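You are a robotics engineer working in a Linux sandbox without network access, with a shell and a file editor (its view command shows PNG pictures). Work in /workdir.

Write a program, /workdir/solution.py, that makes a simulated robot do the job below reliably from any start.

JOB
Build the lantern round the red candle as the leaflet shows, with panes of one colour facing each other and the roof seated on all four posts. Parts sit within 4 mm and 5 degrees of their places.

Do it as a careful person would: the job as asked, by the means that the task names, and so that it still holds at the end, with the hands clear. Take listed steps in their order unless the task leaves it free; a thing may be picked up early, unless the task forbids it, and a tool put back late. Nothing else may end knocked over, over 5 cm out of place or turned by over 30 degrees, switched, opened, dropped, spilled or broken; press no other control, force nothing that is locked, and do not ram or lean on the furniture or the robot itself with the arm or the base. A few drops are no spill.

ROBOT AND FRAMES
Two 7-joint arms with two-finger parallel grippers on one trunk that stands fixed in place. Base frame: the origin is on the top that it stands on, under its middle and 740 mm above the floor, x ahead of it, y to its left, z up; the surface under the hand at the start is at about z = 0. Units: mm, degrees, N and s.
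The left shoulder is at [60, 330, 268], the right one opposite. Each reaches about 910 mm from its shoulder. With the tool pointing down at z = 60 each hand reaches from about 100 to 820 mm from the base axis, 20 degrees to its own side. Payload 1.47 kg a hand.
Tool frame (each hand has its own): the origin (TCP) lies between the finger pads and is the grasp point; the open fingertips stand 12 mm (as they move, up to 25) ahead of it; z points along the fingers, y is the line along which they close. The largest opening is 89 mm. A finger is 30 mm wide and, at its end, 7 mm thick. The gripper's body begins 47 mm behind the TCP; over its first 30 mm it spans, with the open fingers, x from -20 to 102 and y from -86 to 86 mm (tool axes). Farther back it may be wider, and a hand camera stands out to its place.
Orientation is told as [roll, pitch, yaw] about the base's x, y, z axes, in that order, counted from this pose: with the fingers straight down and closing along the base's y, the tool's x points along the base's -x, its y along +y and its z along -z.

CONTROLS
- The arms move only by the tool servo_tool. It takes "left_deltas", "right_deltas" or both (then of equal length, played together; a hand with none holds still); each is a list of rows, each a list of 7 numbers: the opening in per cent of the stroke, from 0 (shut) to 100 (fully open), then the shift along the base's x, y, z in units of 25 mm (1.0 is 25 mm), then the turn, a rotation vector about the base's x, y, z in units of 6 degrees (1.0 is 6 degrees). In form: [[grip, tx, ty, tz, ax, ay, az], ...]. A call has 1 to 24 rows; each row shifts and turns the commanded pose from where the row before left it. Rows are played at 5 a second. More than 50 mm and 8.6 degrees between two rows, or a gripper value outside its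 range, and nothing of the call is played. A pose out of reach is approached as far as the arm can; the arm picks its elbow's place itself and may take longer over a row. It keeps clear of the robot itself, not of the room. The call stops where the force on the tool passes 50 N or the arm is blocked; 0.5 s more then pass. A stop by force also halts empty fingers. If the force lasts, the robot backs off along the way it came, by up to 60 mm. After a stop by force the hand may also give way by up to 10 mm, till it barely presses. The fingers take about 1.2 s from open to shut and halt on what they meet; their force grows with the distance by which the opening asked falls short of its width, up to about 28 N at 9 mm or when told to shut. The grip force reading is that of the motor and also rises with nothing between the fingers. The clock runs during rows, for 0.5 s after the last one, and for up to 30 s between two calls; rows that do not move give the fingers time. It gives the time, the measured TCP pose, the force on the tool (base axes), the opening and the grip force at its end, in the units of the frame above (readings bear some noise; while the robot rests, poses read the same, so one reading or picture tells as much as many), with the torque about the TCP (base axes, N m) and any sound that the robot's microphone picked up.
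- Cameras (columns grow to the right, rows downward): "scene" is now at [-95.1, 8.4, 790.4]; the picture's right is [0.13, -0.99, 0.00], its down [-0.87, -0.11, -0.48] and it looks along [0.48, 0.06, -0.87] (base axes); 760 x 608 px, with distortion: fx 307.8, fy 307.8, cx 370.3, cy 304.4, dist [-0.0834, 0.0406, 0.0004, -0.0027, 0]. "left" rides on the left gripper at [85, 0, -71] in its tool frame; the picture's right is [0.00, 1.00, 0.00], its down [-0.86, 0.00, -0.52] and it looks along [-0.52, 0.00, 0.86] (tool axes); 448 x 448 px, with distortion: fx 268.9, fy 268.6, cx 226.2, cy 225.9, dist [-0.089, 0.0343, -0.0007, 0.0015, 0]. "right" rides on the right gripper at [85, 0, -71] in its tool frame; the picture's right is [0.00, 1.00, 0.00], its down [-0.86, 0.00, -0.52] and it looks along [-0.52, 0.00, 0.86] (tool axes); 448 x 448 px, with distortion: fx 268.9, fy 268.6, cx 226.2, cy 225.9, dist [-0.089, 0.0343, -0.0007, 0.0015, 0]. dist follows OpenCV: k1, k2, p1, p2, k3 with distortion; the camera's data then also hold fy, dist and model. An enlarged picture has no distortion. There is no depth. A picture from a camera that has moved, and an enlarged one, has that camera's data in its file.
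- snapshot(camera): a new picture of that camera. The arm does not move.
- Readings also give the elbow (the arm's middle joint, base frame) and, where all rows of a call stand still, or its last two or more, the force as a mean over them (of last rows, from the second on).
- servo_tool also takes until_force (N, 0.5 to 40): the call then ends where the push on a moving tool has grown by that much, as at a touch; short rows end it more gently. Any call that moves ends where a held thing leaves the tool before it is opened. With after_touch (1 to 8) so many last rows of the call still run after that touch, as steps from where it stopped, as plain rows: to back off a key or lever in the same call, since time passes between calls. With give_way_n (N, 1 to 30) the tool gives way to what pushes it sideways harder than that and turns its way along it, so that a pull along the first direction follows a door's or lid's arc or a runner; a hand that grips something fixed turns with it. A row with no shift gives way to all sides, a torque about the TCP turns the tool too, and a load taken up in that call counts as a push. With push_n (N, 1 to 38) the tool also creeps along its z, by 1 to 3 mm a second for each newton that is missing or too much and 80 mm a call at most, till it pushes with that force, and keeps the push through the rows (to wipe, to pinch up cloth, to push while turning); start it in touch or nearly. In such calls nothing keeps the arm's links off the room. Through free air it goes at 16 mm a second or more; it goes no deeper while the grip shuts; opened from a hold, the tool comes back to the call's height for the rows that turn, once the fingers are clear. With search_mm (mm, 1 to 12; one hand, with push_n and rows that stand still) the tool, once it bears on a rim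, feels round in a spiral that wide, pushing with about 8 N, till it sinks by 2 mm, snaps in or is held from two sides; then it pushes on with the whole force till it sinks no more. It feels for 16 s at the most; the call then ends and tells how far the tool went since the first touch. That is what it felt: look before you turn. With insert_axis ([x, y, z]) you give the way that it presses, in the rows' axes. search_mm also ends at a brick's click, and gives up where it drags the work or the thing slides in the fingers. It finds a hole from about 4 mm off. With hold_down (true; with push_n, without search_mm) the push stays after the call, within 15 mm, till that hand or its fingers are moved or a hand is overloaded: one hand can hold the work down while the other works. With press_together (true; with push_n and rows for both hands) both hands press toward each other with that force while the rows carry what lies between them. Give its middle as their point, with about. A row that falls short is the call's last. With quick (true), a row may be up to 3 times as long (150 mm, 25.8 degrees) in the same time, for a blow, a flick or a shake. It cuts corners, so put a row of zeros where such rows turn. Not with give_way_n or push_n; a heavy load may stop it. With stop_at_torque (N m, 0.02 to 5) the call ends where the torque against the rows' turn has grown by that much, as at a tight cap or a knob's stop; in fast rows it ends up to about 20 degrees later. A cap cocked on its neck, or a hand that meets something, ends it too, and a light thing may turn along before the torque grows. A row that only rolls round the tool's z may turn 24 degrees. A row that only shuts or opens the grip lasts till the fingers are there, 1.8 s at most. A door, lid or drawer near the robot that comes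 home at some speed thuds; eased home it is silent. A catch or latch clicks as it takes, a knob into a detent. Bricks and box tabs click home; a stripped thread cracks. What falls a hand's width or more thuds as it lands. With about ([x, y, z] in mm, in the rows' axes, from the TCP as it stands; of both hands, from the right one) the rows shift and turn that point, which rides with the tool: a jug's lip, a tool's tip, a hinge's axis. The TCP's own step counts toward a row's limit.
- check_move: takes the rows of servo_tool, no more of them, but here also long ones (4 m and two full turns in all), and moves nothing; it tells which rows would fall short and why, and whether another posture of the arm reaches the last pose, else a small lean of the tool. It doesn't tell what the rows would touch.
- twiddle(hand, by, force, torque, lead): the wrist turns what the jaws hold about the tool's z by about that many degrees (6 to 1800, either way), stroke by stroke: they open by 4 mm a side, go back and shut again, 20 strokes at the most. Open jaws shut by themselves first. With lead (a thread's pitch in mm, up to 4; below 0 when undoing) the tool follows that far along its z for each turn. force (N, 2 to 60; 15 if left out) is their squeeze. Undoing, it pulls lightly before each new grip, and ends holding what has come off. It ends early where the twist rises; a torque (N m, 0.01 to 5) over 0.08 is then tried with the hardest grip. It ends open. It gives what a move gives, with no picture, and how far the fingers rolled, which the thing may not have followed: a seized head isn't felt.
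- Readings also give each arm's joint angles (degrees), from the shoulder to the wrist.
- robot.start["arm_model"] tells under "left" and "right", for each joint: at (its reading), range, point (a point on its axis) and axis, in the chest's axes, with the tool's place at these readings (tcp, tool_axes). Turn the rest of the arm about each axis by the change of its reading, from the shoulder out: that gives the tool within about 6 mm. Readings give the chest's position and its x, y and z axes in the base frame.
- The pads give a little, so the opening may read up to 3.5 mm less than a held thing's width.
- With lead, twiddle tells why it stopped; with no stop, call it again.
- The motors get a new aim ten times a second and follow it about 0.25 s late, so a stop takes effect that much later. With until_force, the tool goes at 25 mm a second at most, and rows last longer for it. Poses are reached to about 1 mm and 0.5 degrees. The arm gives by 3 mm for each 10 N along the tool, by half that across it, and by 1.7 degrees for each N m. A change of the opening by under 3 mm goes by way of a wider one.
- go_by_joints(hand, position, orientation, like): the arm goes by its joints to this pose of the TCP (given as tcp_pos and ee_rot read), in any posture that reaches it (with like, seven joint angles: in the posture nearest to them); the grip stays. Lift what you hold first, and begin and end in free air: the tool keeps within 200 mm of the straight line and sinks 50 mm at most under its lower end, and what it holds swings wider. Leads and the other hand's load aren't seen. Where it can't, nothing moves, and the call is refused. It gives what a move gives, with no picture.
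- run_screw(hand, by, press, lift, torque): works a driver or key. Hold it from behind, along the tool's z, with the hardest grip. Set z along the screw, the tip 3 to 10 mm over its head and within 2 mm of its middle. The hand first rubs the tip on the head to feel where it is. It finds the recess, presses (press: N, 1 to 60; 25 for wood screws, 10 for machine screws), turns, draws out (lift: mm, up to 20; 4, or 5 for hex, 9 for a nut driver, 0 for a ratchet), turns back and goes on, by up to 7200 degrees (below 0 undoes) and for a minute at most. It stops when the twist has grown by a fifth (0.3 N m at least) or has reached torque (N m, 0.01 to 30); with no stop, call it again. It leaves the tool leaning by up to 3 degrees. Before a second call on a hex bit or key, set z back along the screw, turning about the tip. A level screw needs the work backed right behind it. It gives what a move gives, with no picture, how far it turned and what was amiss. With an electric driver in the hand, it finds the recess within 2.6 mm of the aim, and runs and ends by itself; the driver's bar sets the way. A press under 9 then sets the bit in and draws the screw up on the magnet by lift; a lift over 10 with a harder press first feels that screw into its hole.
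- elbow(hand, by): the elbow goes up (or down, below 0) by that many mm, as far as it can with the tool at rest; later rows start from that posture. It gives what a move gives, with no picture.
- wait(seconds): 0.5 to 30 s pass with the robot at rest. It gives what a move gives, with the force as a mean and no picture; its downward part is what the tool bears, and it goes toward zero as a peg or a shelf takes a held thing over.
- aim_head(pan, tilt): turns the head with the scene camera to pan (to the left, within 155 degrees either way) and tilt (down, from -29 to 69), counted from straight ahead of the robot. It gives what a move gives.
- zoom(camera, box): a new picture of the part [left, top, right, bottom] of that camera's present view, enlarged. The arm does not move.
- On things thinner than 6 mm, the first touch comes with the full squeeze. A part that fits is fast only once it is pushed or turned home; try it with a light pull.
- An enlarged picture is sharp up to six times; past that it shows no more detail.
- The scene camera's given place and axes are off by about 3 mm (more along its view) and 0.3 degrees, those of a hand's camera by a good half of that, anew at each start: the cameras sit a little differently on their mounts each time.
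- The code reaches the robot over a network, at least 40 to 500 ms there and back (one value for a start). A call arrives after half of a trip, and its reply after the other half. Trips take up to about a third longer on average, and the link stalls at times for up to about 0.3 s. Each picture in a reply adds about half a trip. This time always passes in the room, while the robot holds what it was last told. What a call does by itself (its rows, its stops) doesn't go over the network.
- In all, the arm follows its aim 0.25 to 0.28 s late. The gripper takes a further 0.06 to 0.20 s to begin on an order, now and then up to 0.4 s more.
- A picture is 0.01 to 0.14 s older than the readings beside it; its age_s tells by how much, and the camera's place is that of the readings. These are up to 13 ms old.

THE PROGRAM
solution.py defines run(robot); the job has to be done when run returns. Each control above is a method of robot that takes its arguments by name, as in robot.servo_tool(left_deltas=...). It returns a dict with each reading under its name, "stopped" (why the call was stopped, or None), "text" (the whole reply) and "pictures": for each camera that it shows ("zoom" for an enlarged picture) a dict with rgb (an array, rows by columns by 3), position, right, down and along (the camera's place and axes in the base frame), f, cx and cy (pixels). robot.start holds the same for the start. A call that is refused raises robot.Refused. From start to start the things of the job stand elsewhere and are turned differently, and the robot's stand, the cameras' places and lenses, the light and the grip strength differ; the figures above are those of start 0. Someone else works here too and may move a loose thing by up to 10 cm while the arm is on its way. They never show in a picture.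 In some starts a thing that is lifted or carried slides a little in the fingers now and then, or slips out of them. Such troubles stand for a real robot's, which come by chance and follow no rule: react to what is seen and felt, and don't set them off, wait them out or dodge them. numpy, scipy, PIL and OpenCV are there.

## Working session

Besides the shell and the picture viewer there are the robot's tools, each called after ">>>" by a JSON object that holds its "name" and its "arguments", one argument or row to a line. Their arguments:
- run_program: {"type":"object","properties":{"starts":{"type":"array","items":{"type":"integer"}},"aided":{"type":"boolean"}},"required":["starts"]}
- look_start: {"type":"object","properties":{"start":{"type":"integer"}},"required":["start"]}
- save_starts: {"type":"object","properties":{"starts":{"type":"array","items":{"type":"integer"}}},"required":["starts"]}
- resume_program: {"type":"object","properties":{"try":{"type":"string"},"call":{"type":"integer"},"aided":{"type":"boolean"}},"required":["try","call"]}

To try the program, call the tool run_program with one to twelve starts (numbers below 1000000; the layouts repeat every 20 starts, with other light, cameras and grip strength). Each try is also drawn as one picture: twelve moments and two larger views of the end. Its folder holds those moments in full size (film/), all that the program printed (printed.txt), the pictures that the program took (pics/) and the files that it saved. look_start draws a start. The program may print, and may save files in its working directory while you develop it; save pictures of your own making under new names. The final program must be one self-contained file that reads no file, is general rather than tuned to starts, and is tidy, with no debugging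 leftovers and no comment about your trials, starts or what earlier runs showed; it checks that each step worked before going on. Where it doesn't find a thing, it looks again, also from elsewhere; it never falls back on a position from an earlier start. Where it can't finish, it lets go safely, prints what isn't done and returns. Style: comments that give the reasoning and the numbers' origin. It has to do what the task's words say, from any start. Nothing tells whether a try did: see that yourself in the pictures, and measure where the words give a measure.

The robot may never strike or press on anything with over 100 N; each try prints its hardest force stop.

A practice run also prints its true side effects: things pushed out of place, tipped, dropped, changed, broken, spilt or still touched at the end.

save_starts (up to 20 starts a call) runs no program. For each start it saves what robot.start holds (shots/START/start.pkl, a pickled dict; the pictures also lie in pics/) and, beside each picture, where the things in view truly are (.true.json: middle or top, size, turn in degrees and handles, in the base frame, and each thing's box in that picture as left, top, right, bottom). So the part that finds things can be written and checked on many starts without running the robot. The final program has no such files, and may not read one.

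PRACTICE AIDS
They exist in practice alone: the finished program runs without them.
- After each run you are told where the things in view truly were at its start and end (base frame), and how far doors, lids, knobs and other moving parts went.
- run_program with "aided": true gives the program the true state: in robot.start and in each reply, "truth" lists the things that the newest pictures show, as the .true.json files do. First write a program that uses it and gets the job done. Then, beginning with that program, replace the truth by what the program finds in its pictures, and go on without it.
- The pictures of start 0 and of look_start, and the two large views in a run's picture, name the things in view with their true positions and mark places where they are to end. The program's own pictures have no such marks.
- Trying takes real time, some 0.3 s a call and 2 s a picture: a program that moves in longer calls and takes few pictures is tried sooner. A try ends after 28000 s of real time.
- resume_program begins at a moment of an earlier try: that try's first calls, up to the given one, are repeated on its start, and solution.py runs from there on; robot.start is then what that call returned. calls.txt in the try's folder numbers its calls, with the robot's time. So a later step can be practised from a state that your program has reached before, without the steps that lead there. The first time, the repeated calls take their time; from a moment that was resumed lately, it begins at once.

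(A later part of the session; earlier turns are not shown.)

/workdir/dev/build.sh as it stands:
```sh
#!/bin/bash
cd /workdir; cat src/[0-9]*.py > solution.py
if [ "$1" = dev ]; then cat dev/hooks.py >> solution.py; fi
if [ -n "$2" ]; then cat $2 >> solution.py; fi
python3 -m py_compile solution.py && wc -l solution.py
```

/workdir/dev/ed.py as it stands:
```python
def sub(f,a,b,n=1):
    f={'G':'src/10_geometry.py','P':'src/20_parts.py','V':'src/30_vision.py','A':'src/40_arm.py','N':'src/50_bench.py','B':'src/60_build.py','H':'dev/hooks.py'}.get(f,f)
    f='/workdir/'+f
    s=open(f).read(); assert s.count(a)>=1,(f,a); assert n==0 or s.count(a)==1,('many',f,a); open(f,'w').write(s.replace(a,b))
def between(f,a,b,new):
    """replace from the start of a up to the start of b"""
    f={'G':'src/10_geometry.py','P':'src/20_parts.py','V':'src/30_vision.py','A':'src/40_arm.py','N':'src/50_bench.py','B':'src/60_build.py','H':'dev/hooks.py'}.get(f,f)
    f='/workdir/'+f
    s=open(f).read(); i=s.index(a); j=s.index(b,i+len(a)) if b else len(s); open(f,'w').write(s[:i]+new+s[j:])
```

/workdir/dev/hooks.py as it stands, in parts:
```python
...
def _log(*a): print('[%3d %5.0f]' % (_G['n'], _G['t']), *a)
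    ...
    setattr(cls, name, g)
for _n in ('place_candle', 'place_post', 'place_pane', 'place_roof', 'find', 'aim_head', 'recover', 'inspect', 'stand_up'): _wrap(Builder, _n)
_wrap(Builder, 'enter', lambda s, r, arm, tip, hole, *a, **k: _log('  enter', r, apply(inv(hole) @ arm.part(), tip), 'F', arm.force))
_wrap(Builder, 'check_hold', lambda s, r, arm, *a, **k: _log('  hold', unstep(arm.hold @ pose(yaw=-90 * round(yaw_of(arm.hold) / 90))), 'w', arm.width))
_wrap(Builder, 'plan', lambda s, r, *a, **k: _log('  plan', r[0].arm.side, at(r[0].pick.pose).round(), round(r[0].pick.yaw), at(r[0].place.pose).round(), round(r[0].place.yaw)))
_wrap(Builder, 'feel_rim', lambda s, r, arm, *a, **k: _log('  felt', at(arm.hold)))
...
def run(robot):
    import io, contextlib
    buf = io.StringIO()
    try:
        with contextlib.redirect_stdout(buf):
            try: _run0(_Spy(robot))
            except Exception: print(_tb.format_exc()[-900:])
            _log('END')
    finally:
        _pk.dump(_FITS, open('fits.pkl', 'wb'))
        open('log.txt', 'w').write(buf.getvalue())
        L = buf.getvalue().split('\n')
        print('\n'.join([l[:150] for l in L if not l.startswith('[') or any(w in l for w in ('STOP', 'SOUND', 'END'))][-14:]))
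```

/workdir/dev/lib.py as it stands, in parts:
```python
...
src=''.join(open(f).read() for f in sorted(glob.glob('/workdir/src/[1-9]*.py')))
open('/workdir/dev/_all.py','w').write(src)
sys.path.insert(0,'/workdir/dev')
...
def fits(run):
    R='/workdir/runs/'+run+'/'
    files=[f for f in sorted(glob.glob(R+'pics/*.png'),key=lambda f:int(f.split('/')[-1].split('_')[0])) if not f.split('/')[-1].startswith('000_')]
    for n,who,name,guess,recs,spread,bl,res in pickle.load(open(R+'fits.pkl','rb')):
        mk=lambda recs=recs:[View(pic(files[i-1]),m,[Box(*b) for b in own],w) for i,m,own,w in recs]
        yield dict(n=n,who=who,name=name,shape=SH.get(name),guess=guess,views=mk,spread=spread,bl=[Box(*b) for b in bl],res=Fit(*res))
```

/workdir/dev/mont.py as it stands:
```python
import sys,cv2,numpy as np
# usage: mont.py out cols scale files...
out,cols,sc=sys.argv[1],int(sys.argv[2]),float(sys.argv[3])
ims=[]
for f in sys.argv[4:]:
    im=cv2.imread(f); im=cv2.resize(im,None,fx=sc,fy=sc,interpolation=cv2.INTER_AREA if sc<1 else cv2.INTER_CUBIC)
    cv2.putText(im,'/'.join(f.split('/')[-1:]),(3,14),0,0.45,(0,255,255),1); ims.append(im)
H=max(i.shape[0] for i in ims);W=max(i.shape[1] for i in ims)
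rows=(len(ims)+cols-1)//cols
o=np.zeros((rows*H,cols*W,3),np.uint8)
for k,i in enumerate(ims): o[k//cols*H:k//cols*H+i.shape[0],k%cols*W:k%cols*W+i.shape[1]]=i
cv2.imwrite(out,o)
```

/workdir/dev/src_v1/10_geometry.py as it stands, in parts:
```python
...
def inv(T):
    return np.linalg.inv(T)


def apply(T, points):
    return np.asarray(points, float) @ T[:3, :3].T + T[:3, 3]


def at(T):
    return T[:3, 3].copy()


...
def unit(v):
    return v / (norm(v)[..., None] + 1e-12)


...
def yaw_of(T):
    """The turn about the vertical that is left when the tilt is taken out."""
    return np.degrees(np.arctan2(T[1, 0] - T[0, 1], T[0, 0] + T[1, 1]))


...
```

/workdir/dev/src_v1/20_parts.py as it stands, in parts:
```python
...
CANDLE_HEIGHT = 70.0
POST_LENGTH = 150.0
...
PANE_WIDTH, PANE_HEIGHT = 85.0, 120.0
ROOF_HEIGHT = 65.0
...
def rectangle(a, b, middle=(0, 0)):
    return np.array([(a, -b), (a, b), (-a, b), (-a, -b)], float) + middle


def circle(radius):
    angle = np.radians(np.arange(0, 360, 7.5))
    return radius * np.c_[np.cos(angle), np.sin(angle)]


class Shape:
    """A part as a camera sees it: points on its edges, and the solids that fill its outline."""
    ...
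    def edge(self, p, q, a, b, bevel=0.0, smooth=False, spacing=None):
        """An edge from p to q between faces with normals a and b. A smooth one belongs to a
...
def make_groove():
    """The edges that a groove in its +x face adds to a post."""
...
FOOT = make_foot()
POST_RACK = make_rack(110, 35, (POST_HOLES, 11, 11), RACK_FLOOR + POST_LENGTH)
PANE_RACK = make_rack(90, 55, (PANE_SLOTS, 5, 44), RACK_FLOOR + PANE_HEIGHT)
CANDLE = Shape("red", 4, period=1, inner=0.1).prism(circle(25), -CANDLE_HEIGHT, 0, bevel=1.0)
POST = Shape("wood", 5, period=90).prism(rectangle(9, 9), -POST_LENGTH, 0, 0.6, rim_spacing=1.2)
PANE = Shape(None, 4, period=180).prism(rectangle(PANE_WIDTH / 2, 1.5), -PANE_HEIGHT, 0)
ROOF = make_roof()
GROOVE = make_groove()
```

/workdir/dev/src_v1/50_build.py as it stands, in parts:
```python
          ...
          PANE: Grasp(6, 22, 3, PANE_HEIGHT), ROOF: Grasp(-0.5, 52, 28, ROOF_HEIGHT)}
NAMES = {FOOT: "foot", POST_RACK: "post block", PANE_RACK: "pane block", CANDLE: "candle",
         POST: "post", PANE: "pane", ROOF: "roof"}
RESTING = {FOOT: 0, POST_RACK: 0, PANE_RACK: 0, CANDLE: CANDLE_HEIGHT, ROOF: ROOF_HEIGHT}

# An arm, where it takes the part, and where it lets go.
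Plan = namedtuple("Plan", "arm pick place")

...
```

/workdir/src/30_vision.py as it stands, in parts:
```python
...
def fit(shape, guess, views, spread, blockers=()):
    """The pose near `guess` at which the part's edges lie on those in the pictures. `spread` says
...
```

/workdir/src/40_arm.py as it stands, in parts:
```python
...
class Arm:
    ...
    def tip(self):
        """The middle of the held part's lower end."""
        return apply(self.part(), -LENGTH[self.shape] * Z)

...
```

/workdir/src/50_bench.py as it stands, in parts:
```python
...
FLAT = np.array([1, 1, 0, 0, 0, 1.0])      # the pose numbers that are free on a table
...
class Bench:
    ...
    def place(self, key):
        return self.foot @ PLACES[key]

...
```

```bash
cd /workdir/dev && cat > /tmp/e1.py <<'EOF'
import sys; sys.path.insert(0,'/workdir/dev')
from ed import *
blk='''NAMES = {FOOT: "foot", POST_RACK: "post block", PANE_RACK: "pane block", CANDLE: "candle",
         POST: "post", PANE: "pane", ROOF: "roof"}
LENGTH = {CANDLE: CANDLE_HEIGHT, POST: POST_LENGTH, PANE: PANE_HEIGHT, ROOF: ROOF_HEIGHT}
RACKS = {POST: POST_RACK, PANE: PANE_RACK}

'''
sub('N',blk,'')
sub('P','GROOVE = make_groove()\n','GROOVE = make_groove()\n\n'+blk[:-1])
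sub('H',"('place_candle', 'place_post', 'place_pane', 'place_roof', 'find', 'aim_head', 'recover', 'inspect', 'stand_up')","('fetch_loose','fetch_post','fetch_pane','install','aim_head','recover','inspect','stand_up','back_off')")
sub('H',"r[0].arm.side, at(r[0].pick.pose).round(), round(r[0].pick.yaw), at(r[0].place.pose).round(), round(r[0].place.yaw)))","r[0].side, at(r[1].pose).round(), round(r[1].yaw)))\n_wrap(Builder, 'read_panes', lambda s, r, *a, **k: _log('  panes', r))\n_wrap(Builder, 'set_down', lambda s, r, arm, goal, **k: _log('  set_down', r, apply(inv(goal), arm.tip()) + Z * LENGTH[arm.shape], 'F', arm.force))")
sub('H',"any(w in l for w in ('STOP', 'SOUND', 'END'))][-14:]","any(w in l for w in ('SOUND', 'END'))][-6:]")
EOF
python3 /tmp/e1.py && cd /workdir && dev/build.sh dev && python3 -c "import solution"
```

```text
1533 solution.py
```

>>> {"name": "run_program", "arguments": {
  "starts": [2,6,9]
}}

```text
start 2: the program ran to its end; ended at 653 s after 460 calls; force stops 0; side effects: none; picture: runs/016_start2/film.png
truly, at the start (base frame, mm): lantern foot middle [429.0, 8.0, 12.0], turned -84.0 degrees; pillar candle middle [250.0, -118.0, 40.0], turned 34.0 degrees; grooved post middle [346.0, 389.0, 83.0], turned 98.0 degrees; grooved post middle [354.0, 335.0, 83.0], turned -172.0 degrees; grooved post middle [362.0, 280.0, 83.0], turned 8.0 degrees; grooved post middle [370.0, 226.0, 83.0], turned -172.0 degrees; amber pane middle [451.0, -167.0, 68.0], turned 5.0 degrees; frosted pane middle [455.0, -211.0, 68.0], turned 5.0 degrees; amber pane middle [463.0, -298.0, 68.0], turned 5.0 degrees; frosted pane middle [458.0, -251.0, 68.0], turned 5.0 degrees; lantern roof middle [256.0, 90.0, 33.0], turned 70.0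 degrees; post block middle [358.0, 308.0, 15.0], turned -82.0 degrees; pane block middle [457.0, -231.0, 15.0], turned -85.0 degrees; leaflet middle [637.0, 0.0, 133.0], turned -90.0 degrees; wooden lid middle [638.0, 420.0, 79.0], turned -96.0 degrees; candle middle [638.0, 420.0, 40.0], turned -96.0 degrees
truly, at the end (base frame, mm): lantern foot middle [429.0, 8.0, 12.0], turned -84.0 degrees; pillar candle middle [429.0, 7.0, 56.0], turned 33.0 degrees; grooved post middle [482.0, -35.0, 83.0], turned 97.0 degrees; grooved post middle [377.0, 51.0, 83.0], turned -83.0 degrees; grooved post middle [386.0, -45.0, 83.0], turned 6.0 degrees; grooved post middle [472.0, 60.0, 83.0], turned -174.0 degrees; amber pane middle [424.0, 56.0, 84.0], turned 5.0 degrees; frosted pane middle [477.0, 13.0, 84.0], turned -84.0 degrees; amber pane middle [435.0, -40.0, 84.0], turned 6.0 degrees; frosted pane middle [381.0, 3.0, 84.0], turned 96.0 degrees; lantern roof middle [256.0, 90.0, 33.0], turned 70.0 degrees; post block middle [358.0, 308.0, 15.0], turned -82.0 degrees; wooden lid middle [638.0, 420.0, 79.0], turned -96.0 degrees
Trouble: the roof isn't where it was.
Trouble: the roof isn't where it was.
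Trouble: a post isn't standing in its socket.
Trouble: the roof isn't where it was.
[460   653] END

start 6: the program ran to its end; ended at 596 s after 457 calls; force stops 0; side effects: none; picture: runs/016_start6/film.png
truly, at the start (base frame, mm): lantern foot middle [357.0, 42.0, 12.0], turned 171.0 degrees; pillar candle middle [191.0, 126.0, 40.0], turned 150.0 degrees; grooved post middle [370.0, 356.0, 83.0], turned 109.0 degrees; grooved post middle [388.0, 304.0, 83.0], turned -161.0 degrees; grooved post middle [406.0, 252.0, 83.0], turned 19.0 degrees; grooved post middle [424.0, 200.0, 83.0], turned -161.0 degrees; amber pane middle [387.0, -222.0, 68.0], turned 1.0 degrees; frosted pane middle [388.0, -266.0, 68.0], turned 1.0 degrees; amber pane middle [389.0, -354.0, 68.0], turned 1.0 degrees; frosted pane middle [388.0, -307.0, 68.0], turned 1.0 degrees; lantern roof middle [211.0, -219.0, 33.0], turned 125.0 degrees; pane block middle [388.0, -286.0, 15.0], turned -89.0 degrees; leaflet middle [609.0, 55.0, 133.0], turned -91.0 degrees; post block middle [397.0, 278.0, 15.0], turned -71.0 degrees
truly, at the end (base frame, mm): lantern foot middle [357.0, 42.0, 12.0], turned 171.0 degrees; pillar candle middle [356.0, 42.0, 56.0], turned 134.0 degrees; grooved post middle [397.0, -13.0, 83.0], turned 81.0 degrees; grooved post middle [317.0, 97.0, 83.0], turned -98.0 degrees; grooved post middle [302.0, 2.0, 83.0], turned -9.0 degrees; grooved post middle [411.0, 82.0, 83.0], turned 170.0 degrees; amber pane middle [365.0, 90.0, 84.0], turned -9.0 degrees; frosted pane middle [310.0, 50.0, 84.0], turned 82.0 degrees; amber pane middle [349.0, -5.0, 84.0], turned -9.0 degrees; frosted pane middle [404.0, 35.0, 84.0], turned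 82.0 degrees; lantern roof middle [211.0, -219.0, 33.0], turned 125.0 degrees; pane block middle [388.0, -288.0, 15.0], turned -89.0 degrees; post block middle [397.0, 278.0, 15.0], turned -71.0 degrees; wooden lid middle [638.0, 420.0, 79.0], turned -96.0 degrees
Trouble: the roof isn't where it was.
Trouble: a post isn't standing in its socket.
Trouble: a post isn't standing in its socket.
Trouble: a post isn't standing in its socket.
[457   596] END

start 9: the program ran to its end; ended at 608 s after 417 calls; force stops 0; side effects: none; picture: runs/016_start9/film.png
truly, at the start (base frame, mm): lantern foot middle [339.0, 34.0, 12.0], turned -14.0 degrees; pillar candle middle [100.0, 93.0, 40.0], turned 11.0 degrees; grooved post middle [297.0, 371.0, 83.0], turned 88.0 degrees; grooved post middle [295.0, 316.0, 83.0], turned 178.0 degrees; grooved post middle [293.0, 261.0, 83.0], turned -2.0 degrees; grooved post middle [291.0, 206.0, 83.0], turned 178.0 degrees; amber pane middle [374.0, -145.0, 68.0], turned 1.0 degrees; frosted pane middle [374.0, -189.0, 68.0], turned 1.0 degrees; amber pane middle [376.0, -277.0, 68.0], turned 1.0 degrees; frosted pane middle [375.0, -230.0, 68.0], turned 1.0 degrees; lantern roof middle [179.0, -187.0, 33.0], turned 3.0 degrees; pane block middle [375.0, -210.0, 15.0], turned -89.0 degrees; post block middle [294.0, 288.0, 15.0], turned -92.0 degrees; leaflet middle [555.0, -19.0, 133.0], turned -93.0 degrees; wooden lid middle [588.0, 420.0, 79.0], turned -96.0 degrees; candle middle [588.0, 420.0, 40.0], turned -96.0 degrees
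truly, at the end (base frame, mm): lantern foot middle [339.0, 34.0, 12.0], turned -14.0 degrees; pillar candle middle [338.0, 34.0, 56.0], turned -5.0 degrees; grooved post middle [373.0, -25.0, 83.0], turned 76.0 degrees; grooved post middle [304.0, 91.0, 83.0], turned -104.0 degrees; grooved post middle [280.0, -1.0, 83.0], turned -14.0 degrees; grooved post middle [397.0, 69.0, 83.0], turned 166.0 degrees; amber pane middle [326.0, -13.0, 84.0], turned -14.0 degrees; frosted pane middle [386.0, 23.0, 84.0], turned 76.0 degrees; amber pane middle [351.0, 80.0, 84.0], turned -14.0 degrees; frosted pane middle [292.0, 45.0, 84.0], turned 75.0 degrees; lantern roof middle [179.0, -187.0, 33.0], turned 3.0 degrees; wooden lid middle [588.0, 420.0, 79.0], turned -96.0 degrees; post block middle [294.0, 288.0, 15.0], turned -92.0 degrees; wooden lid middle [613.0, 515.0, 79.0], turned -82.0 degrees; candle middle [588.0, 420.0, 40.0], turned -96.0 degrees
Trouble: the pane block isn't where it was.
Trouble: the right arm fell short (None).
Trouble: the roof isn't where it was.
Trouble: the roof isn't where it was.
[417   608] END
```

```bash
cd /workdir/runs && grep -n "Trouble" 016_start*/log.txt; echo; awk '/>> fetch_pane/{f=1} f' 016_start2/log.txt | cut -c1-190 | head -60; echo ...; awk '/>> inspect/{f=1} f' 016_start2/log.txt | cut -c1-190 | head -50
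```

```text
016_start2/log.txt:39:Trouble: the part slipped out of the fingers.
016_start2/log.txt:45:Trouble: the candle isn't where it was.
016_start2/log.txt:247:Trouble: the roof isn't where it was.
016_start2/log.txt:261:Trouble: the roof isn't where it was.
016_start2/log.txt:266:Trouble: a post isn't standing in its socket.
016_start2/log.txt:280:Trouble: the roof isn't where it was.
016_start6/log.txt:145:Trouble: a post isn't standing in its socket.
016_start6/log.txt:162:Trouble: the pane block isn't where it was.
016_start6/log.txt:257:Trouble: the roof isn't where it was.
016_start6/log.txt:265:Trouble: a post isn't standing in its socket.
016_start6/log.txt:273:Trouble: a post isn't standing in its socket.
016_start6/log.txt:281:Trouble: a post isn't standing in its socket.
016_start9/log.txt:140:Trouble: the pane block isn't where it was.
016_start9/log.txt:172:Trouble: the pane block isn't where it was.
016_start9/log.txt:204:Trouble: the pane block isn't where it was.
016_start9/log.txt:208:Trouble: the right arm fell short (None).
016_start9/log.txt:246:Trouble: the roof isn't where it was.
016_start9/log.txt:260:Trouble: the roof isn't where it was.

[240   343] >> fetch_pane
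[245   351]   fit refresh pane block s0.73 n164 d [-1.36  3.13 -0.    0.   -0.   -0.45] at [ 456.1 -231.5   -0. ] 95.2
[246   351]   fit <genexpr> pane s0.85 n117 d [-0.9   0.17 -0.1   0.23 -0.1   0.06] at [ 463.4 -301.1  127.8] -174.7
[246   351]   fit <genexpr> pane s0.29 n118 d [-2.32  0.48 -0.02  0.13 -0.12  0.13] at [ 464.1 -293.7  127.9] -174.6
[246   351]   fit <genexpr> pane s0.19 n119 d [ 1.58 -0.65  0.   -0.12 -0.08  0.03] at [ 456.8 -256.7  128. ] -174.7
[246   351]   fit <genexpr> pane s0.91 n119 d [-0.15  0.99  0.03 -0.41 -0.19  0.16] at [ 458.  -250.6  128. ] -174.6
[246   351]   fit <genexpr> pane s0.89 n119 d [-0.09 -0.07  0.    0.39 -0.07 -0.05] at [ 454.5 -213.3  127.9] -174.8
[246   351]   fit <genexpr> pane s0.15 n119 d [ 2.05  0.74  0.    0.29 -0.16 -0.13] at [ 451.8 -206.7  128. ] -174.9
[246   351]   fit <genexpr> pane s0.84 n118 d [-0.01 -0.15 -0.07  0.17 -0.09 -0.09] at [ 450.4 -169.4  127.9] -174.8
[246   351]   fit <genexpr> pane s0.20 n115 d [1.37 0.41 0.   0.11 0.01 0.27] at [ 448.4 -162.5  128. ] -174.5
[246   351]   panes {0: 'amber', 1: 'frosted', 2: 'frosted', 3: 'amber'}
[247   351]   plan right [ 462. -297.  122.] -175
[250   354]   fit refresh pane block s0.79 n164 d [-0.38 -0.33  0.    0.   -0.   -0.01] at [ 456.5 -231.8    0. ] 95.2
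[252   356]   fit refresh pane block s0.76 n164 d [-0.21  0.01  0.   -0.    0.    0.08] at [ 456.5 -232.     0. ] 95.3
[256   365] >> install
[259   370]   fit refresh foot s0.81 n150 d [-0.51  0.03  0.    0.   -0.   -0.07] at [428.9   6.9   0. ] 5.8
[262   378]   felt [-0.34  0.    6.82]
[264   378]   fit check_hold pane s0.86 n100 d [ 1.12  0.81 -0.38  0.03 -0.1   0.19] at [433.5 -42.2 285.7] -173.9
[264   378]   hold [ 0.78  0.81  6.44  0.03 -0.1   0.19] w 2.6
[265   378]   fit refresh foot s0.86 n211 d [ 0.22 -0.48  0.    0.   -0.   -0.  ] at [429.2   6.4   0. ] 5.8
[266   378]   fit measure_post post s0.96 n25 d [-0.59 -0.33  0.03 -0.02 -0.01 -0.07] at [385.8 -46.6 158. ] 5.8
[267   378]   fit measure_post post s0.96 n130 d [ 0.24  0.24 -0.05  0.1  -0.02  0.1 ] at [481.6 -36.3 158. ] 95.9
[270   384]   enter True [ 0.25 -0.14 -4.32] F [ 0.3  0.4 -0.4]
[272   388]   enter True [-0.14 -0.67 -4.56] F [-0.3  0.  -0.1]
[276   400]   set_down True [-1.19 -0.23  0.24] F [-0.5  0.   0.4]
[276   400]   let go pane top at [434.27 -41.52 144.23] on foot [  0.15 -48.18 144.23] tilt 0.3 F [-0.5  0.   0.4]
[279   403]   fit verify pane s1.00 n34 d [-0.   -0.26 -0.1   0.   -0.02  0.23] at [434.1 -41.6 143.9] 6.1
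[279   403] >> fetch_pane
[282   407]   fit refresh pane block s0.75 n164 d [-0.05  0.17  0.    0.   -0.   -0.33] at [ 456.3 -232.1    0. ] 95.0
[283   407]   fit <genexpr> pane s0.02 n119 d [ 1.75 -0.26 -0.01 -0.11 -0.2   0.08] at [ 460.6 -301.5  127.9] -174.9
[283   407]   fit <genexpr> pane s0.07 n119 d [ 0.33  0.09  0.01  0.02 -0.05  0.07] at [ 461.4 -294.2  127.9] -175.0
[283   407]   fit <genexpr> pane s0.21 n111 d [ 1.74 -0.54 -0.   -0.18 -0.15  0.19] at [ 456.8 -257.4  128. ] -174.8
[283   407]   fit <genexpr> pane s0.90 n113 d [-0.12  0.38  0.01 -0.28 -0.16  0.3 ] at [ 458.  -250.6  128. ] -174.7
[283   407]   fit <genexpr> pane s0.85 n114 d [ 0.14 -0.39  0.03  0.32 -0.09  0.03] at [ 454.5 -213.6  128. ] -175.0
[283   407]   fit <genexpr> pane s0.17 n111 d [ 1.9   0.74  0.    0.25 -0.15  0.02] at [ 452.2 -207.3  128. ] -175.0
[283   407]   fit <genexpr> pane s0.81 n119 d [ 0.2  -0.45 -0.08  0.16 -0.07  0.03] at [ 450.7 -169.7  127.9] -175.0
[283   407]   fit <genexpr> pane s0.21 n119 d [ 1.09  0.36 -0.01  0.15  0.01  0.19] at [ 449.2 -163.   127.9] -174.8
[283   407]   panes {1: 'frosted', 2: 'frosted', 3: 'amber'}
[284   407]   plan right [ 451. -166.  122.] -175
[287   410]   fit refresh pane block s0.62 n164 d [-0.41  0.2   0.    0.    0.   -0.16] at [ 456.1 -232.5    0. ] 94.8
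[289   411]   fit refresh pane block s0.84 n164 d [ 0.55 -0.3   0.    0.   -0.    0.47] at [ 456.4 -231.9    0. ] 95.3
[293   420] >> install
[296   426]   fit refresh foot s0.79 n154 d [ 0.18  0.07  0.   -0.   -0.   -0.02] at [429.4   6.5   0. ] 5.8
[299   433]   felt [-0.24  0.    1.61]
[301   433]   fit check_hold pane s0.89 n103 d [ 0.12  1.01  0.69  0.01 -0.62  0.17] at [424.6  52.2 285.6] -173.9
[301   433]   hold [-0.12  1.01  2.3   0.01 -0.62  0.17] w 2.9
[302   433]   fit refresh foot s0.85 n213 d [ 0.04  0.15 -0.    0.   -0.   -0.01] at [429.4   6.6   0. ] 5.8
[303   433]   fit measure_post post s0.92 n130 d [-0.04 -0.12  0.19 -0.04 -0.39 -0.01] at [472.3  59.4 158.2] -174.2
[304   433]   fit measure_post post s0.97 n32 d [-0.2  -0.51  0.04 -0.03 -0.17  0.41] at [376.3  49.7 158. ] -83.8
[307   440]   enter True [-0.1  -0.57 -4.13] F [ 0.8 -0.4 -0.3]
[309   442]   enter True [-0.59  1.29 -3.94] F [-0.5 -0.5 -0.5]
[313   454]   set_down True [ 1.01 -0.35  0.5 ] F [-0.5 -0.4  0.4]
[313   454]   let go pane top at [423.08  54.81 144.5 ] on foot [ -1.41  48.56 144.5 ] tilt 0.1 F [-0.5 -0.4  0.4]
[316   458]   fit verify pane s1.00 n34 d [ 0.   -0.39 -0.14 -0.    0.02 -0.3 ] at [424.5  54.8 143.9] -174.5
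[316   458] >> fetch_pane
[319   461]   fit refresh pane block s0.75 n164 d [-0.37  0.04  0.    0.   -0.   -0.32] at [ 456.4 -232.3    0. ] 95.0
[320   461]   fit <genexpr> pane s0.03 n119 d [ 1.06 -0.12 -0.   -0.03 -0.1   0.09] at [ 461.4 -301.8  127.9] -174.9
[320   461]   fit <genexpr> pane s0.06 n119 d [-0.7   0.03 -0.01  0.07  0.14 -0.01] at [ 462.5 -294.2  127.9] -175.0
[320   461]   fit <genexpr> pane s0.19 n108 d [ 1.6  -0.52 -0.   -0.18 -0.16  0.22] at [ 457.  -257.6  127.9] -174.8
[320   461]   fit <genexpr> pane s0.92 n113 d [ 0.06  0.49  0.01 -0.27 -0.15  0.28] at [ 457.9 -250.9  128. ] -174.8
...
[393   575] >> inspect
[398   584]   fit refresh foot s0.96 n98 d [ 1.06  0.41  0.   -0.    0.    0.03] at [430.4   7.1   0. ] 5.8
[399   584]   fit measure_post post s0.86 n114 d [-0.8  -0.11 -0.18 -0.27  0.19  1.56] at [386.7 -45.7 157.8] 7.4
[400   584]   fit measure_post post s0.61 n81 d [ 0.14 -0.17  0.02  0.    0.15  0.08] at [483.2 -35.6 158. ] 95.9
[401   584]   fit measure_post post s0.68 n84 d [ 0.6  -0.19 -0.05 -0.09  0.09 -1.81] at [472.6  59.9 158. ] -176.0
[402   584]   fit measure_post post s0.85 n113 d [-0.3  -0.83 -0.15 -0.28  0.14 -0.59] at [376.9  50.2 157.9] -84.8
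[402   584] >> fetch_loose
[403   584]   plan left [256.  89.  66.] 70
[406   590]   fit refresh roof s0.54 n247 d [ 1.46  0.25 -0.    0.    0.   -0.26] at [256.5  90.9  65. ] 70.2
[408   592]   fit refresh roof s0.60 n231 d [ 0.27  0.47  0.    0.   -0.   -0.07] at [256.1  91.3  65. ] 70.2
[411   596]   fit refresh roof s0.49 n218 d [ 0.2  -0.09  0.    0.   -0.   -0.07] at [256.3  91.4  65. ] 70.1
Trouble: the roof isn't where it was.
[411   596] >> back_off
[412   600] >> inspect
[415   602]   fit refresh foot s0.98 n89 d [-0.46 -0.04  0.    0.   -0.    0.12] at [429.9   7.1   0. ] 6.0
[416   602]   fit measure_post post s0.52 n77 d [-0.46 -0.26  0.   -0.04  0.16  1.04] at [386.7 -46.  158. ] 7.0
[417   602]   fit measure_post post s0.72 n136 d [-0.22 -0.26 -0.26 -0.41  0.08  1.45] at [482.9 -35.9 157.7] 97.4
[418   602]   fit measure_post post s0.90 n112 d [-0.29 -0.05 -0.23 -0.2   0.11 -0.31] at [472.9  59.9 157.8] -174.4
[419   602]   fit measure_post post s0.78 n130 d [-0.47 -0.16 -0.1  -0.09  0.25  2.63] at [377.   50.3 157.9] -81.4
[419   602] >> fetch_loose
[423   609]   fit recognise roof s0.93 n288 d [-3.27  0.34  1.39 -0.27 -0.09  6.49] at [256.2  89.4  66.4] 70.5
[424   609]   plan left [256.  89.  66.] 70
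[427   614]   fit refresh roof s0.56 n245 d [ 1.55  0.55 -0.    0.    0.   -0.31] at [256.2  91.1  65. ] 70.2
[429   615]   fit refresh roof s0.60 n232 d [-0.11  0.25 -0.    0.   -0.   -0.04] at [255.9  91.   65. ] 70.1
[432   619]   fit refresh roof s0.49 n218 d [ 0.39 -0.01  0.    0.   -0.   -0.05] at [256.1  91.4  65. ] 70.1
Trouble: the roof isn't where it was.
[432   619] >> back_off
[433   623] >> inspect
[436   626]   fit refresh foot s1.00 n83 d [ 0.29 -0.12  0.    0.   -0.   -0.04] at [430.2   7.    0. ] 5.9
[437   626]   fit measure_post post s0.39 n73 d [-0.13 -0.6   0.01 -0.06  0.33 -1.39] at [387.3 -46.3 158. ] 4.5
Trouble: a post isn't standing in its socket.
[437   626] >> back_off
[437   626] >> inspect
[440   628]   fit refresh foot s1.00 n82 d [-0.18 -0.13 -0.   -0.    0.   -0.  ] at [430.    6.8   0. ] 5.9
[441   628]   fit measure_post post s0.51 n64 d [ 0.25 -0.87  0.01  0.17  0.4  -1.17] at [387.6 -46.7 158. ] 4.7
[442   628]   fit measure_post post s0.76 n133 d [-0.21 -0.2  -0.3  -0.38  0.1   1.6 ] at [482.9 -36.2 157.7] 97.5
[443   628]   fit measure_post post s0.76 n115 d [-0.11  0.06 -0.23  0.    0.06 -0.21] at [473.   59.5 157.8] -174.3
[444   628]   fit measure_post post s0.76 n129 d [-0.25 -0.15 -0.17 -0.18  0.34  2.71] at [377.2  49.9 157.8] -81.4
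[444   628] >> fetch_loose
[448   634]   fit recognise roof s0.92 n288 d [-3.27  0.39  1.31 -0.27 -0.08  4.99] at [256.3  89.4  66.3] 70.5
[449   634]   plan left [256.  89.  66.] 70
[452   640]   fit refresh roof s0.59 n250 d [ 1.37  0.71 -0.    0.    0.   -0.34] at [256.  91.  65.] 70.2
[454   641]   fit refresh roof s0.56 n230 d [ 0.28 -0.09 -0.    0.    0.    0.03] at [256.2  91.2  65. ] 70.2
[457   645]   fit refresh roof s0.46 n218 d [ 0.49 -1.86  0.   -0.   -0.    0.06] at [258.1  91.   65. ] 70.2
Trouble: the roof isn't where it was.
[457   645] >> back_off
[460   653] END
```

View /workdir/runs/016_start2/film.png

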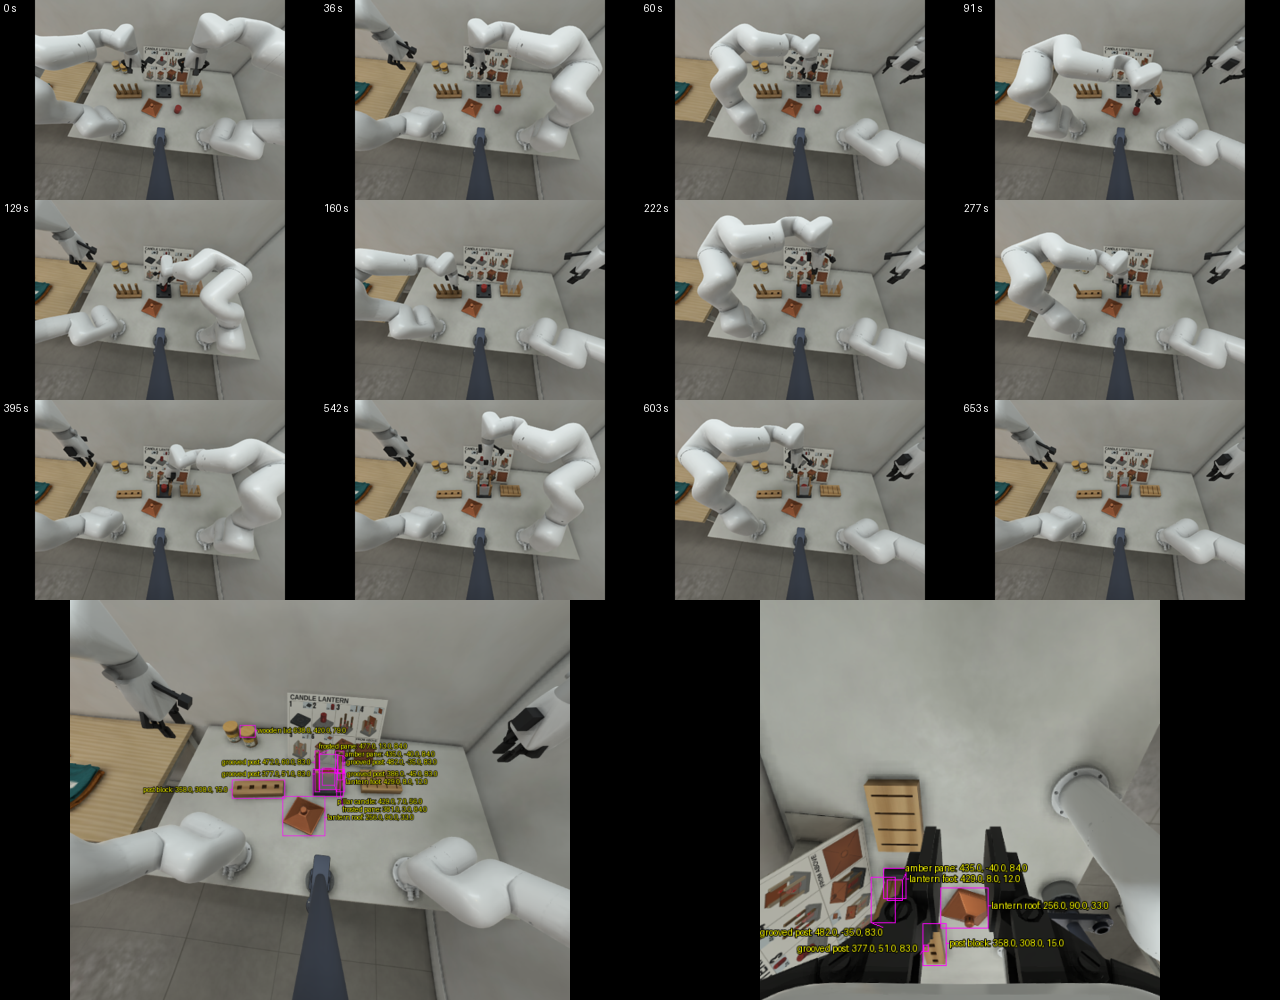

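```bash
cd /workdir/runs/016_start2 && ls fit_4* | head -30; python3 ../../dev/mont.py /workdir/dev/a.png 3 1 $(ls fit_406* fit_408* fit_411* fit_423* fit_437* fit_400*) 
```

```text
fit_400_145_measure_post_post.jpg
fit_401_146_measure_post_post.jpg
fit_402_147_measure_post_post.jpg
fit_406_148_refresh_roof.jpg
fit_408_149_refresh_roof.jpg
fit_411_150_refresh_roof.jpg
fit_415_151_refresh_foot.jpg
fit_416_152_measure_post_post.jpg
fit_417_153_measure_post_post.jpg
fit_418_154_measure_post_post.jpg
fit_419_155_measure_post_post.jpg
fit_423_156_recognise_roof.jpg
fit_427_157_refresh_roof.jpg
fit_429_158_refresh_roof.jpg
fit_432_159_refresh_roof.jpg
fit_436_160_refresh_foot.jpg
fit_437_161_measure_post_post.jpg
fit_440_162_refresh_foot.jpg
fit_441_163_measure_post_post.jpg
fit_442_164_measure_post_post.jpg
fit_443_165_measure_post_post.jpg
fit_444_166_measure_post_post.jpg
fit_448_167_recognise_roof.jpg
fit_452_168_refresh_roof.jpg
fit_454_169_refresh_roof.jpg
fit_457_170_refresh_roof.jpg
```

View /workdir/dev/a.png

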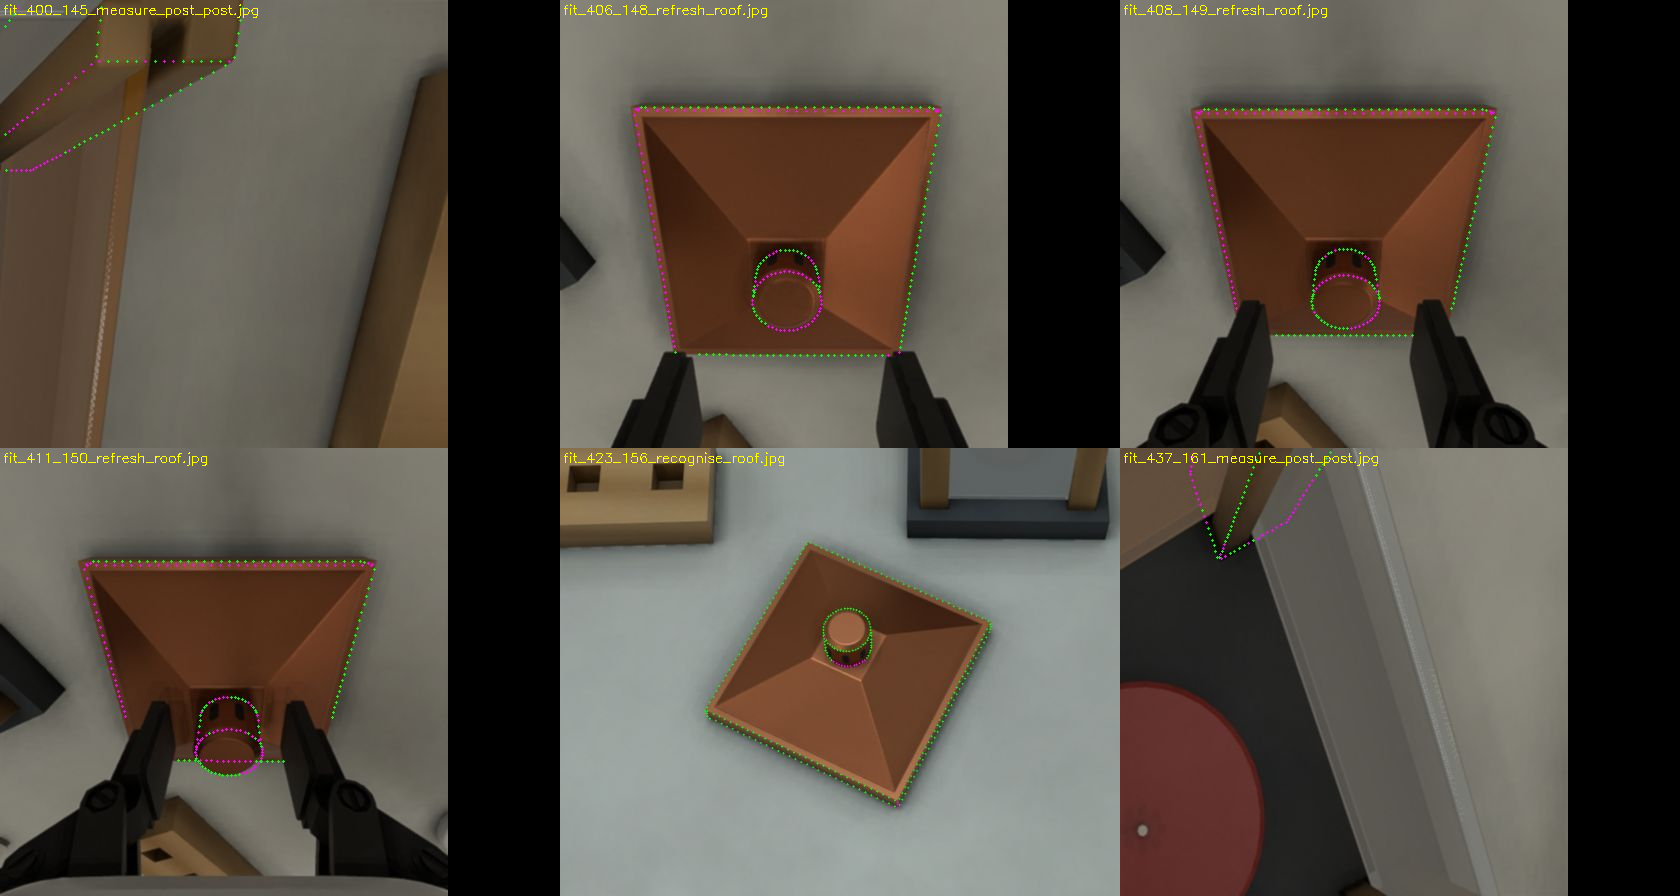

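```bash
cd /workdir && cat dev/lib.py; ls runs/016_start2/pics | tail -12; grep -n "fit refresh roof" runs/016_start*/log.txt | cut -c1-170
```

```text
import glob,json,pickle,cv2,numpy as np,sys
np.set_printoptions(precision=2,suppress=True,linewidth=170)
src=''.join(open(f).read() for f in sorted(glob.glob('/workdir/src/[1-9]*.py')))
open('/workdir/dev/_all.py','w').write(src)
sys.path.insert(0,'/workdir/dev')
from _all import *
import _all as S
def pic(f):
    c=json.load(open(f[:-4]+'.json'));c['rgb']=cv2.imread(f)[:,:,::-1].copy();return c
def draw(view,shape,T,blockers=(),im=None,k=2):
    if im is None: im=cv2.resize(view.rgb.clip(0,255).astype(np.uint8)[:,:,::-1],None,fx=k,fy=k,interpolation=cv2.INTER_CUBIC)
    e=Edges(shape,T,view,blockers,np.zeros(6))
    if e.count:
        off,_,cl=e.nearest(1.2)
        for p,o,c,s in zip(e.pixel,off,cl,e.scale):
            cv2.circle(im,tuple(int(round(x)) for x in ((p+.5)*k-.5)),1,(0,255,0) if abs(o)<.7+.12*s and c>.25 else (255,0,255),-1)
    return im
SH={v:k for k,v in NAMES.items()}
def fits(run):
    R='/workdir/runs/'+run+'/'
    files=[f for f in sorted(glob.glob(R+'pics/*.png'),key=lambda f:int(f.split('/')[-1].split('_')[0])) if not f.split('/')[-1].startswith('000_')]
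    for n,who,name,guess,recs,spread,bl,res in pickle.load(open(R+'fits.pkl','rb')):
        mk=lambda recs=recs:[View(pic(files[i-1]),m,[Box(*b) for b in own],w) for i,m,own,w in recs]
        yield dict(n=n,who=who,name=name,shape=SH.get(name),guess=guess,views=mk,spread=spread,bl=[Box(*b) for b in bl],res=Fit(*res))
491_zoom.json
491_zoom.png
494_scene.json
494_scene.png
495_zoom.json
495_zoom.png
499_zoom.json
499_zoom.png
501_zoom.json
501_zoom.png
504_zoom.json
504_zoom.png
runs/016_start2/log.txt:244:[406   590]   fit refresh roof s0.54 n247 d [ 1.46  0.25 -0.    0.    0.   -0.26] at [256.5  90.9  65. ] 70.2
runs/016_start2/log.txt:245:[408   592]   fit refresh roof s0.60 n231 d [ 0.27  0.47  0.    0.   -0.   -0.07] at [256.1  91.3  65. ] 70.2
runs/016_start2/log.txt:246:[411   596]   fit refresh roof s0.49 n218 d [ 0.2  -0.09  0.    0.   -0.   -0.07] at [256.3  91.4  65. ] 70.1
runs/016_start2/log.txt:258:[427   614]   fit refresh roof s0.56 n245 d [ 1.55  0.55 -0.    0.    0.   -0.31] at [256.2  91.1  65. ] 70.2
runs/016_start2/log.txt:259:[429   615]   fit refresh roof s0.60 n232 d [-0.11  0.25 -0.    0.   -0.   -0.04] at [255.9  91.   65. ] 70.1
runs/016_start2/log.txt:260:[432   619]   fit refresh roof s0.49 n218 d [ 0.39 -0.01  0.    0.   -0.   -0.05] at [256.1  91.4  65. ] 70.1
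runs/016_start2/log.txt:277:[452   640]   fit refresh roof s0.59 n250 d [ 1.37  0.71 -0.    0.    0.   -0.34] at [256.  91.  65.] 70.2
runs/016_start2/log.txt:278:[454   641]   fit refresh roof s0.56 n230 d [ 0.28 -0.09 -0.    0.    0.    0.03] at [256.2  91.2  65. ] 70.2
runs/016_start2/log.txt:279:[457   645]   fit refresh roof s0.46 n218 d [ 0.49 -1.86  0.   -0.   -0.    0.06] at [258.1  91.   65. ] 70.2
runs/016_start6/log.txt:254:[428   576]   fit refresh roof s0.54 n243 d [ 6.51 -1.56 -0.    0.    0.   -0.41] at [ 211.7 -218.2   65. ] 35.4
runs/016_start6/log.txt:255:[430   578]   fit refresh roof s0.55 n232 d [-0.22  0.34  0.    0.   -0.   -0.02] at [ 211.3 -218.1   65. ] 35.4
runs/016_start6/log.txt:256:[433   582]   fit refresh roof s0.46 n209 d [ 0.32  0.19 -0.    0.   -0.   -0.12] at [ 211.4 -217.7   65. ] 35.2
runs/016_start9/log.txt:245:[392   572]   fit refresh roof s0.45 n243 d [-7.44  8.61 -0.   -0.    0.    0.01] at [ 179.8 -184.5   65. ] 2.7
runs/016_start9/log.txt:257:[408   590]   fit refresh roof s0.51 n242 d [-7.05  8.41 -0.   -0.    0.   -0.28] at [ 180.2 -184.7   65. ] 2.4
runs/016_start9/log.txt:258:[410   592]   fit refresh roof s0.55 n234 d [ 0.55 -0.43  0.    0.   -0.    0.32] at [ 180.8 -185.1   65. ] 2.7
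runs/016_start9/log.txt:259:[413   596]   fit refresh roof s0.47 n218 d [ 0.11  0.32  0.    0.   -0.   -0.01] at [ 180.9 -184.8   65. ] 2.7
```

```bash
cd /workdir/dev && cat > t4.py <<'EOF'
from lib import *
data=[]
for run in ('016_start2','016_start6','016_start9'):
    F=[f for f in fits(run) if f['name']=='roof' and f['who']=='refresh'][-3:]
    data.append((F[-1]['res'].pose,[f['views']()[0] for f in F]))
def plate(a,h,bev=0.0):
    s=Shape('copper',4,period=90)
    o=rectangle(a,a)
    for p,q in zip(o,np.roll(o,-1,0)):
        side=unit(np.cross([*(q-p),0],Z)); s.edge([*p,h-65],[*q,h-65],side,Z,bev)
    return s
for a in (65,65.5,66,66.5,67,68):
    row=[]
    for h in (10,11,12,13,14,15,16,17):
        row.append(np.mean([fit(plate(a,h),T,V,FLAT*1.5).support for T,V in data]))
    print(a,np.array(row))
EOF
python3 t4.py
```

```text
65 [0.8  0.82 0.64 0.43 0.47 0.83 0.85 0.51]
65.5 [0.74 0.56 0.44 0.46 0.92 0.81 0.51 0.52]
66 [0.53 0.41 0.55 0.95 0.7  0.55 0.51 0.48]
66.5 [0.45 0.66 0.94 0.52 0.53 0.52 0.52 0.56]
67 [0.73 0.87 0.53 0.53 0.53 0.54 0.57 0.54]
68 [0.5  0.51 0.52 0.52 0.56 0.6  0.55 0.5 ]
```

```bash
cd /workdir/dev && cat >> t4.py <<'EOF'
print('fine')
for bev in (0,0.5,1,1.5):
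    print(bev,np.array([np.mean([fit(plate(66,h,bev),T,V,FLAT*1.5).support for T,V in data]) for h in (12.6,13,13.4,13.8,14.2,14.6,15)]))
P=[fit(plate(66,13.2),T,V,FLAT*1.5).pose for T,V in data]
for p in P: print(at(p),yaw_of(p))
def sup(s): return np.mean([fit(s,p,V,FLAT*1e-3).support for p,(T,V) in zip(P,data)])
def sq(a,h):
    s=Shape(None,3,period=90); o=rectangle(a,a)
    for p,q in zip(o,np.roll(o,-1,0)): s.edge([*p,h-65],[*q,h-65],Z,Z)
    return s
print('base')
for a in (60,61,62,63,64): print(a,np.array([sup(sq(a,h)) for h in (12,13,14,15)]))
print('top')
for a in (15,16,17,18,19,20): print(a,np.array([sup(sq(a,h)) for h in (38,39,40,41,42,43,44,45,46)]))
def ring(r,h):
    s=Shape(None,2); o=circle(r)
    for p,q in zip(o,np.roll(o,-1,0)): s.edge([*p,h-65],[*q,h-65],Z,Z)
    return s
print('knob')
for r in (11,12,13,13.5,14): print(r,np.array([sup(ring(r,h)) for h in (41,42,43,44,60,61,62,63,64,65,66)]))
ims=[cv2.resize(v.rgb.clip(0,255).astype(np.uint8)[:,:,::-1],None,fx=1.8,fy=1.8,interpolation=cv2.INTER_CUBIC) for v in (data[1][1][0],data[2][1][2])]
cv2.imwrite('a.png',np.hstack(ims))
EOF
sed -i 's/^for a in (65,65.5,66,66.5,67,68):/for a in ():/' t4.py; python3 t4.py
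```

```text
fine
0 [0.8  0.95 0.95 0.89 0.52 0.56 0.55]
0.5 [0.61 0.81 0.95 0.95 0.92 0.57 0.48]
1 [0.44 0.55 0.81 0.95 0.95 0.92 0.63]
1.5 [0.43 0.4  0.53 0.8  0.95 0.95 0.92]
[256.38  89.69  65.  ] 70.2187345192473
[ 210.58 -219.6    65.  ] 35.31144936003215
[ 180.02 -186.48   65.  ] 2.7346625373991342
base
60 [0.07 0.05 0.09 0.2 ]
61 [0.02 0.17 0.33 0.4 ]
62 [0.76 0.75 0.52 0.22]
63 [0.27 0.21 0.12 0.14]
64 [0.08 0.   0.02 0.19]
top
15 [0.36 0.26 0.25 0.29 0.3  0.3  0.31 0.37 0.33]
16 [0.35 0.44 0.37 0.24 0.19 0.22 0.25 0.33 0.42]
17 [0.38 0.45 0.52 0.59 0.46 0.33 0.25 0.2  0.2 ]
18 [0.2  0.13 0.2  0.19 0.24 0.27 0.19 0.15 0.12]
19 [0.15 0.16 0.15 0.13 0.2  0.19 0.22 0.19 0.17]
20 [0.14 0.11 0.1  0.13 0.14 0.19 0.23 0.24 0.25]
knob
11 [0.2  0.19 0.24 0.19 0.16 0.18 0.21 0.27 0.47 0.79 0.65]
12 [0.17 0.2  0.2  0.25 0.22 0.2  0.24 0.33 0.4  0.4  0.44]
13 [0.43 0.41 0.33 0.34 0.38 0.29 0.31 0.26 0.45 0.27 0.17]
13.5 [0.24 0.38 0.38 0.32 0.35 0.59 0.49 0.44 0.36 0.22 0.14]
14 [0.29 0.25 0.37 0.32 0.33 0.52 0.71 0.69 0.25 0.17 0.16]
```

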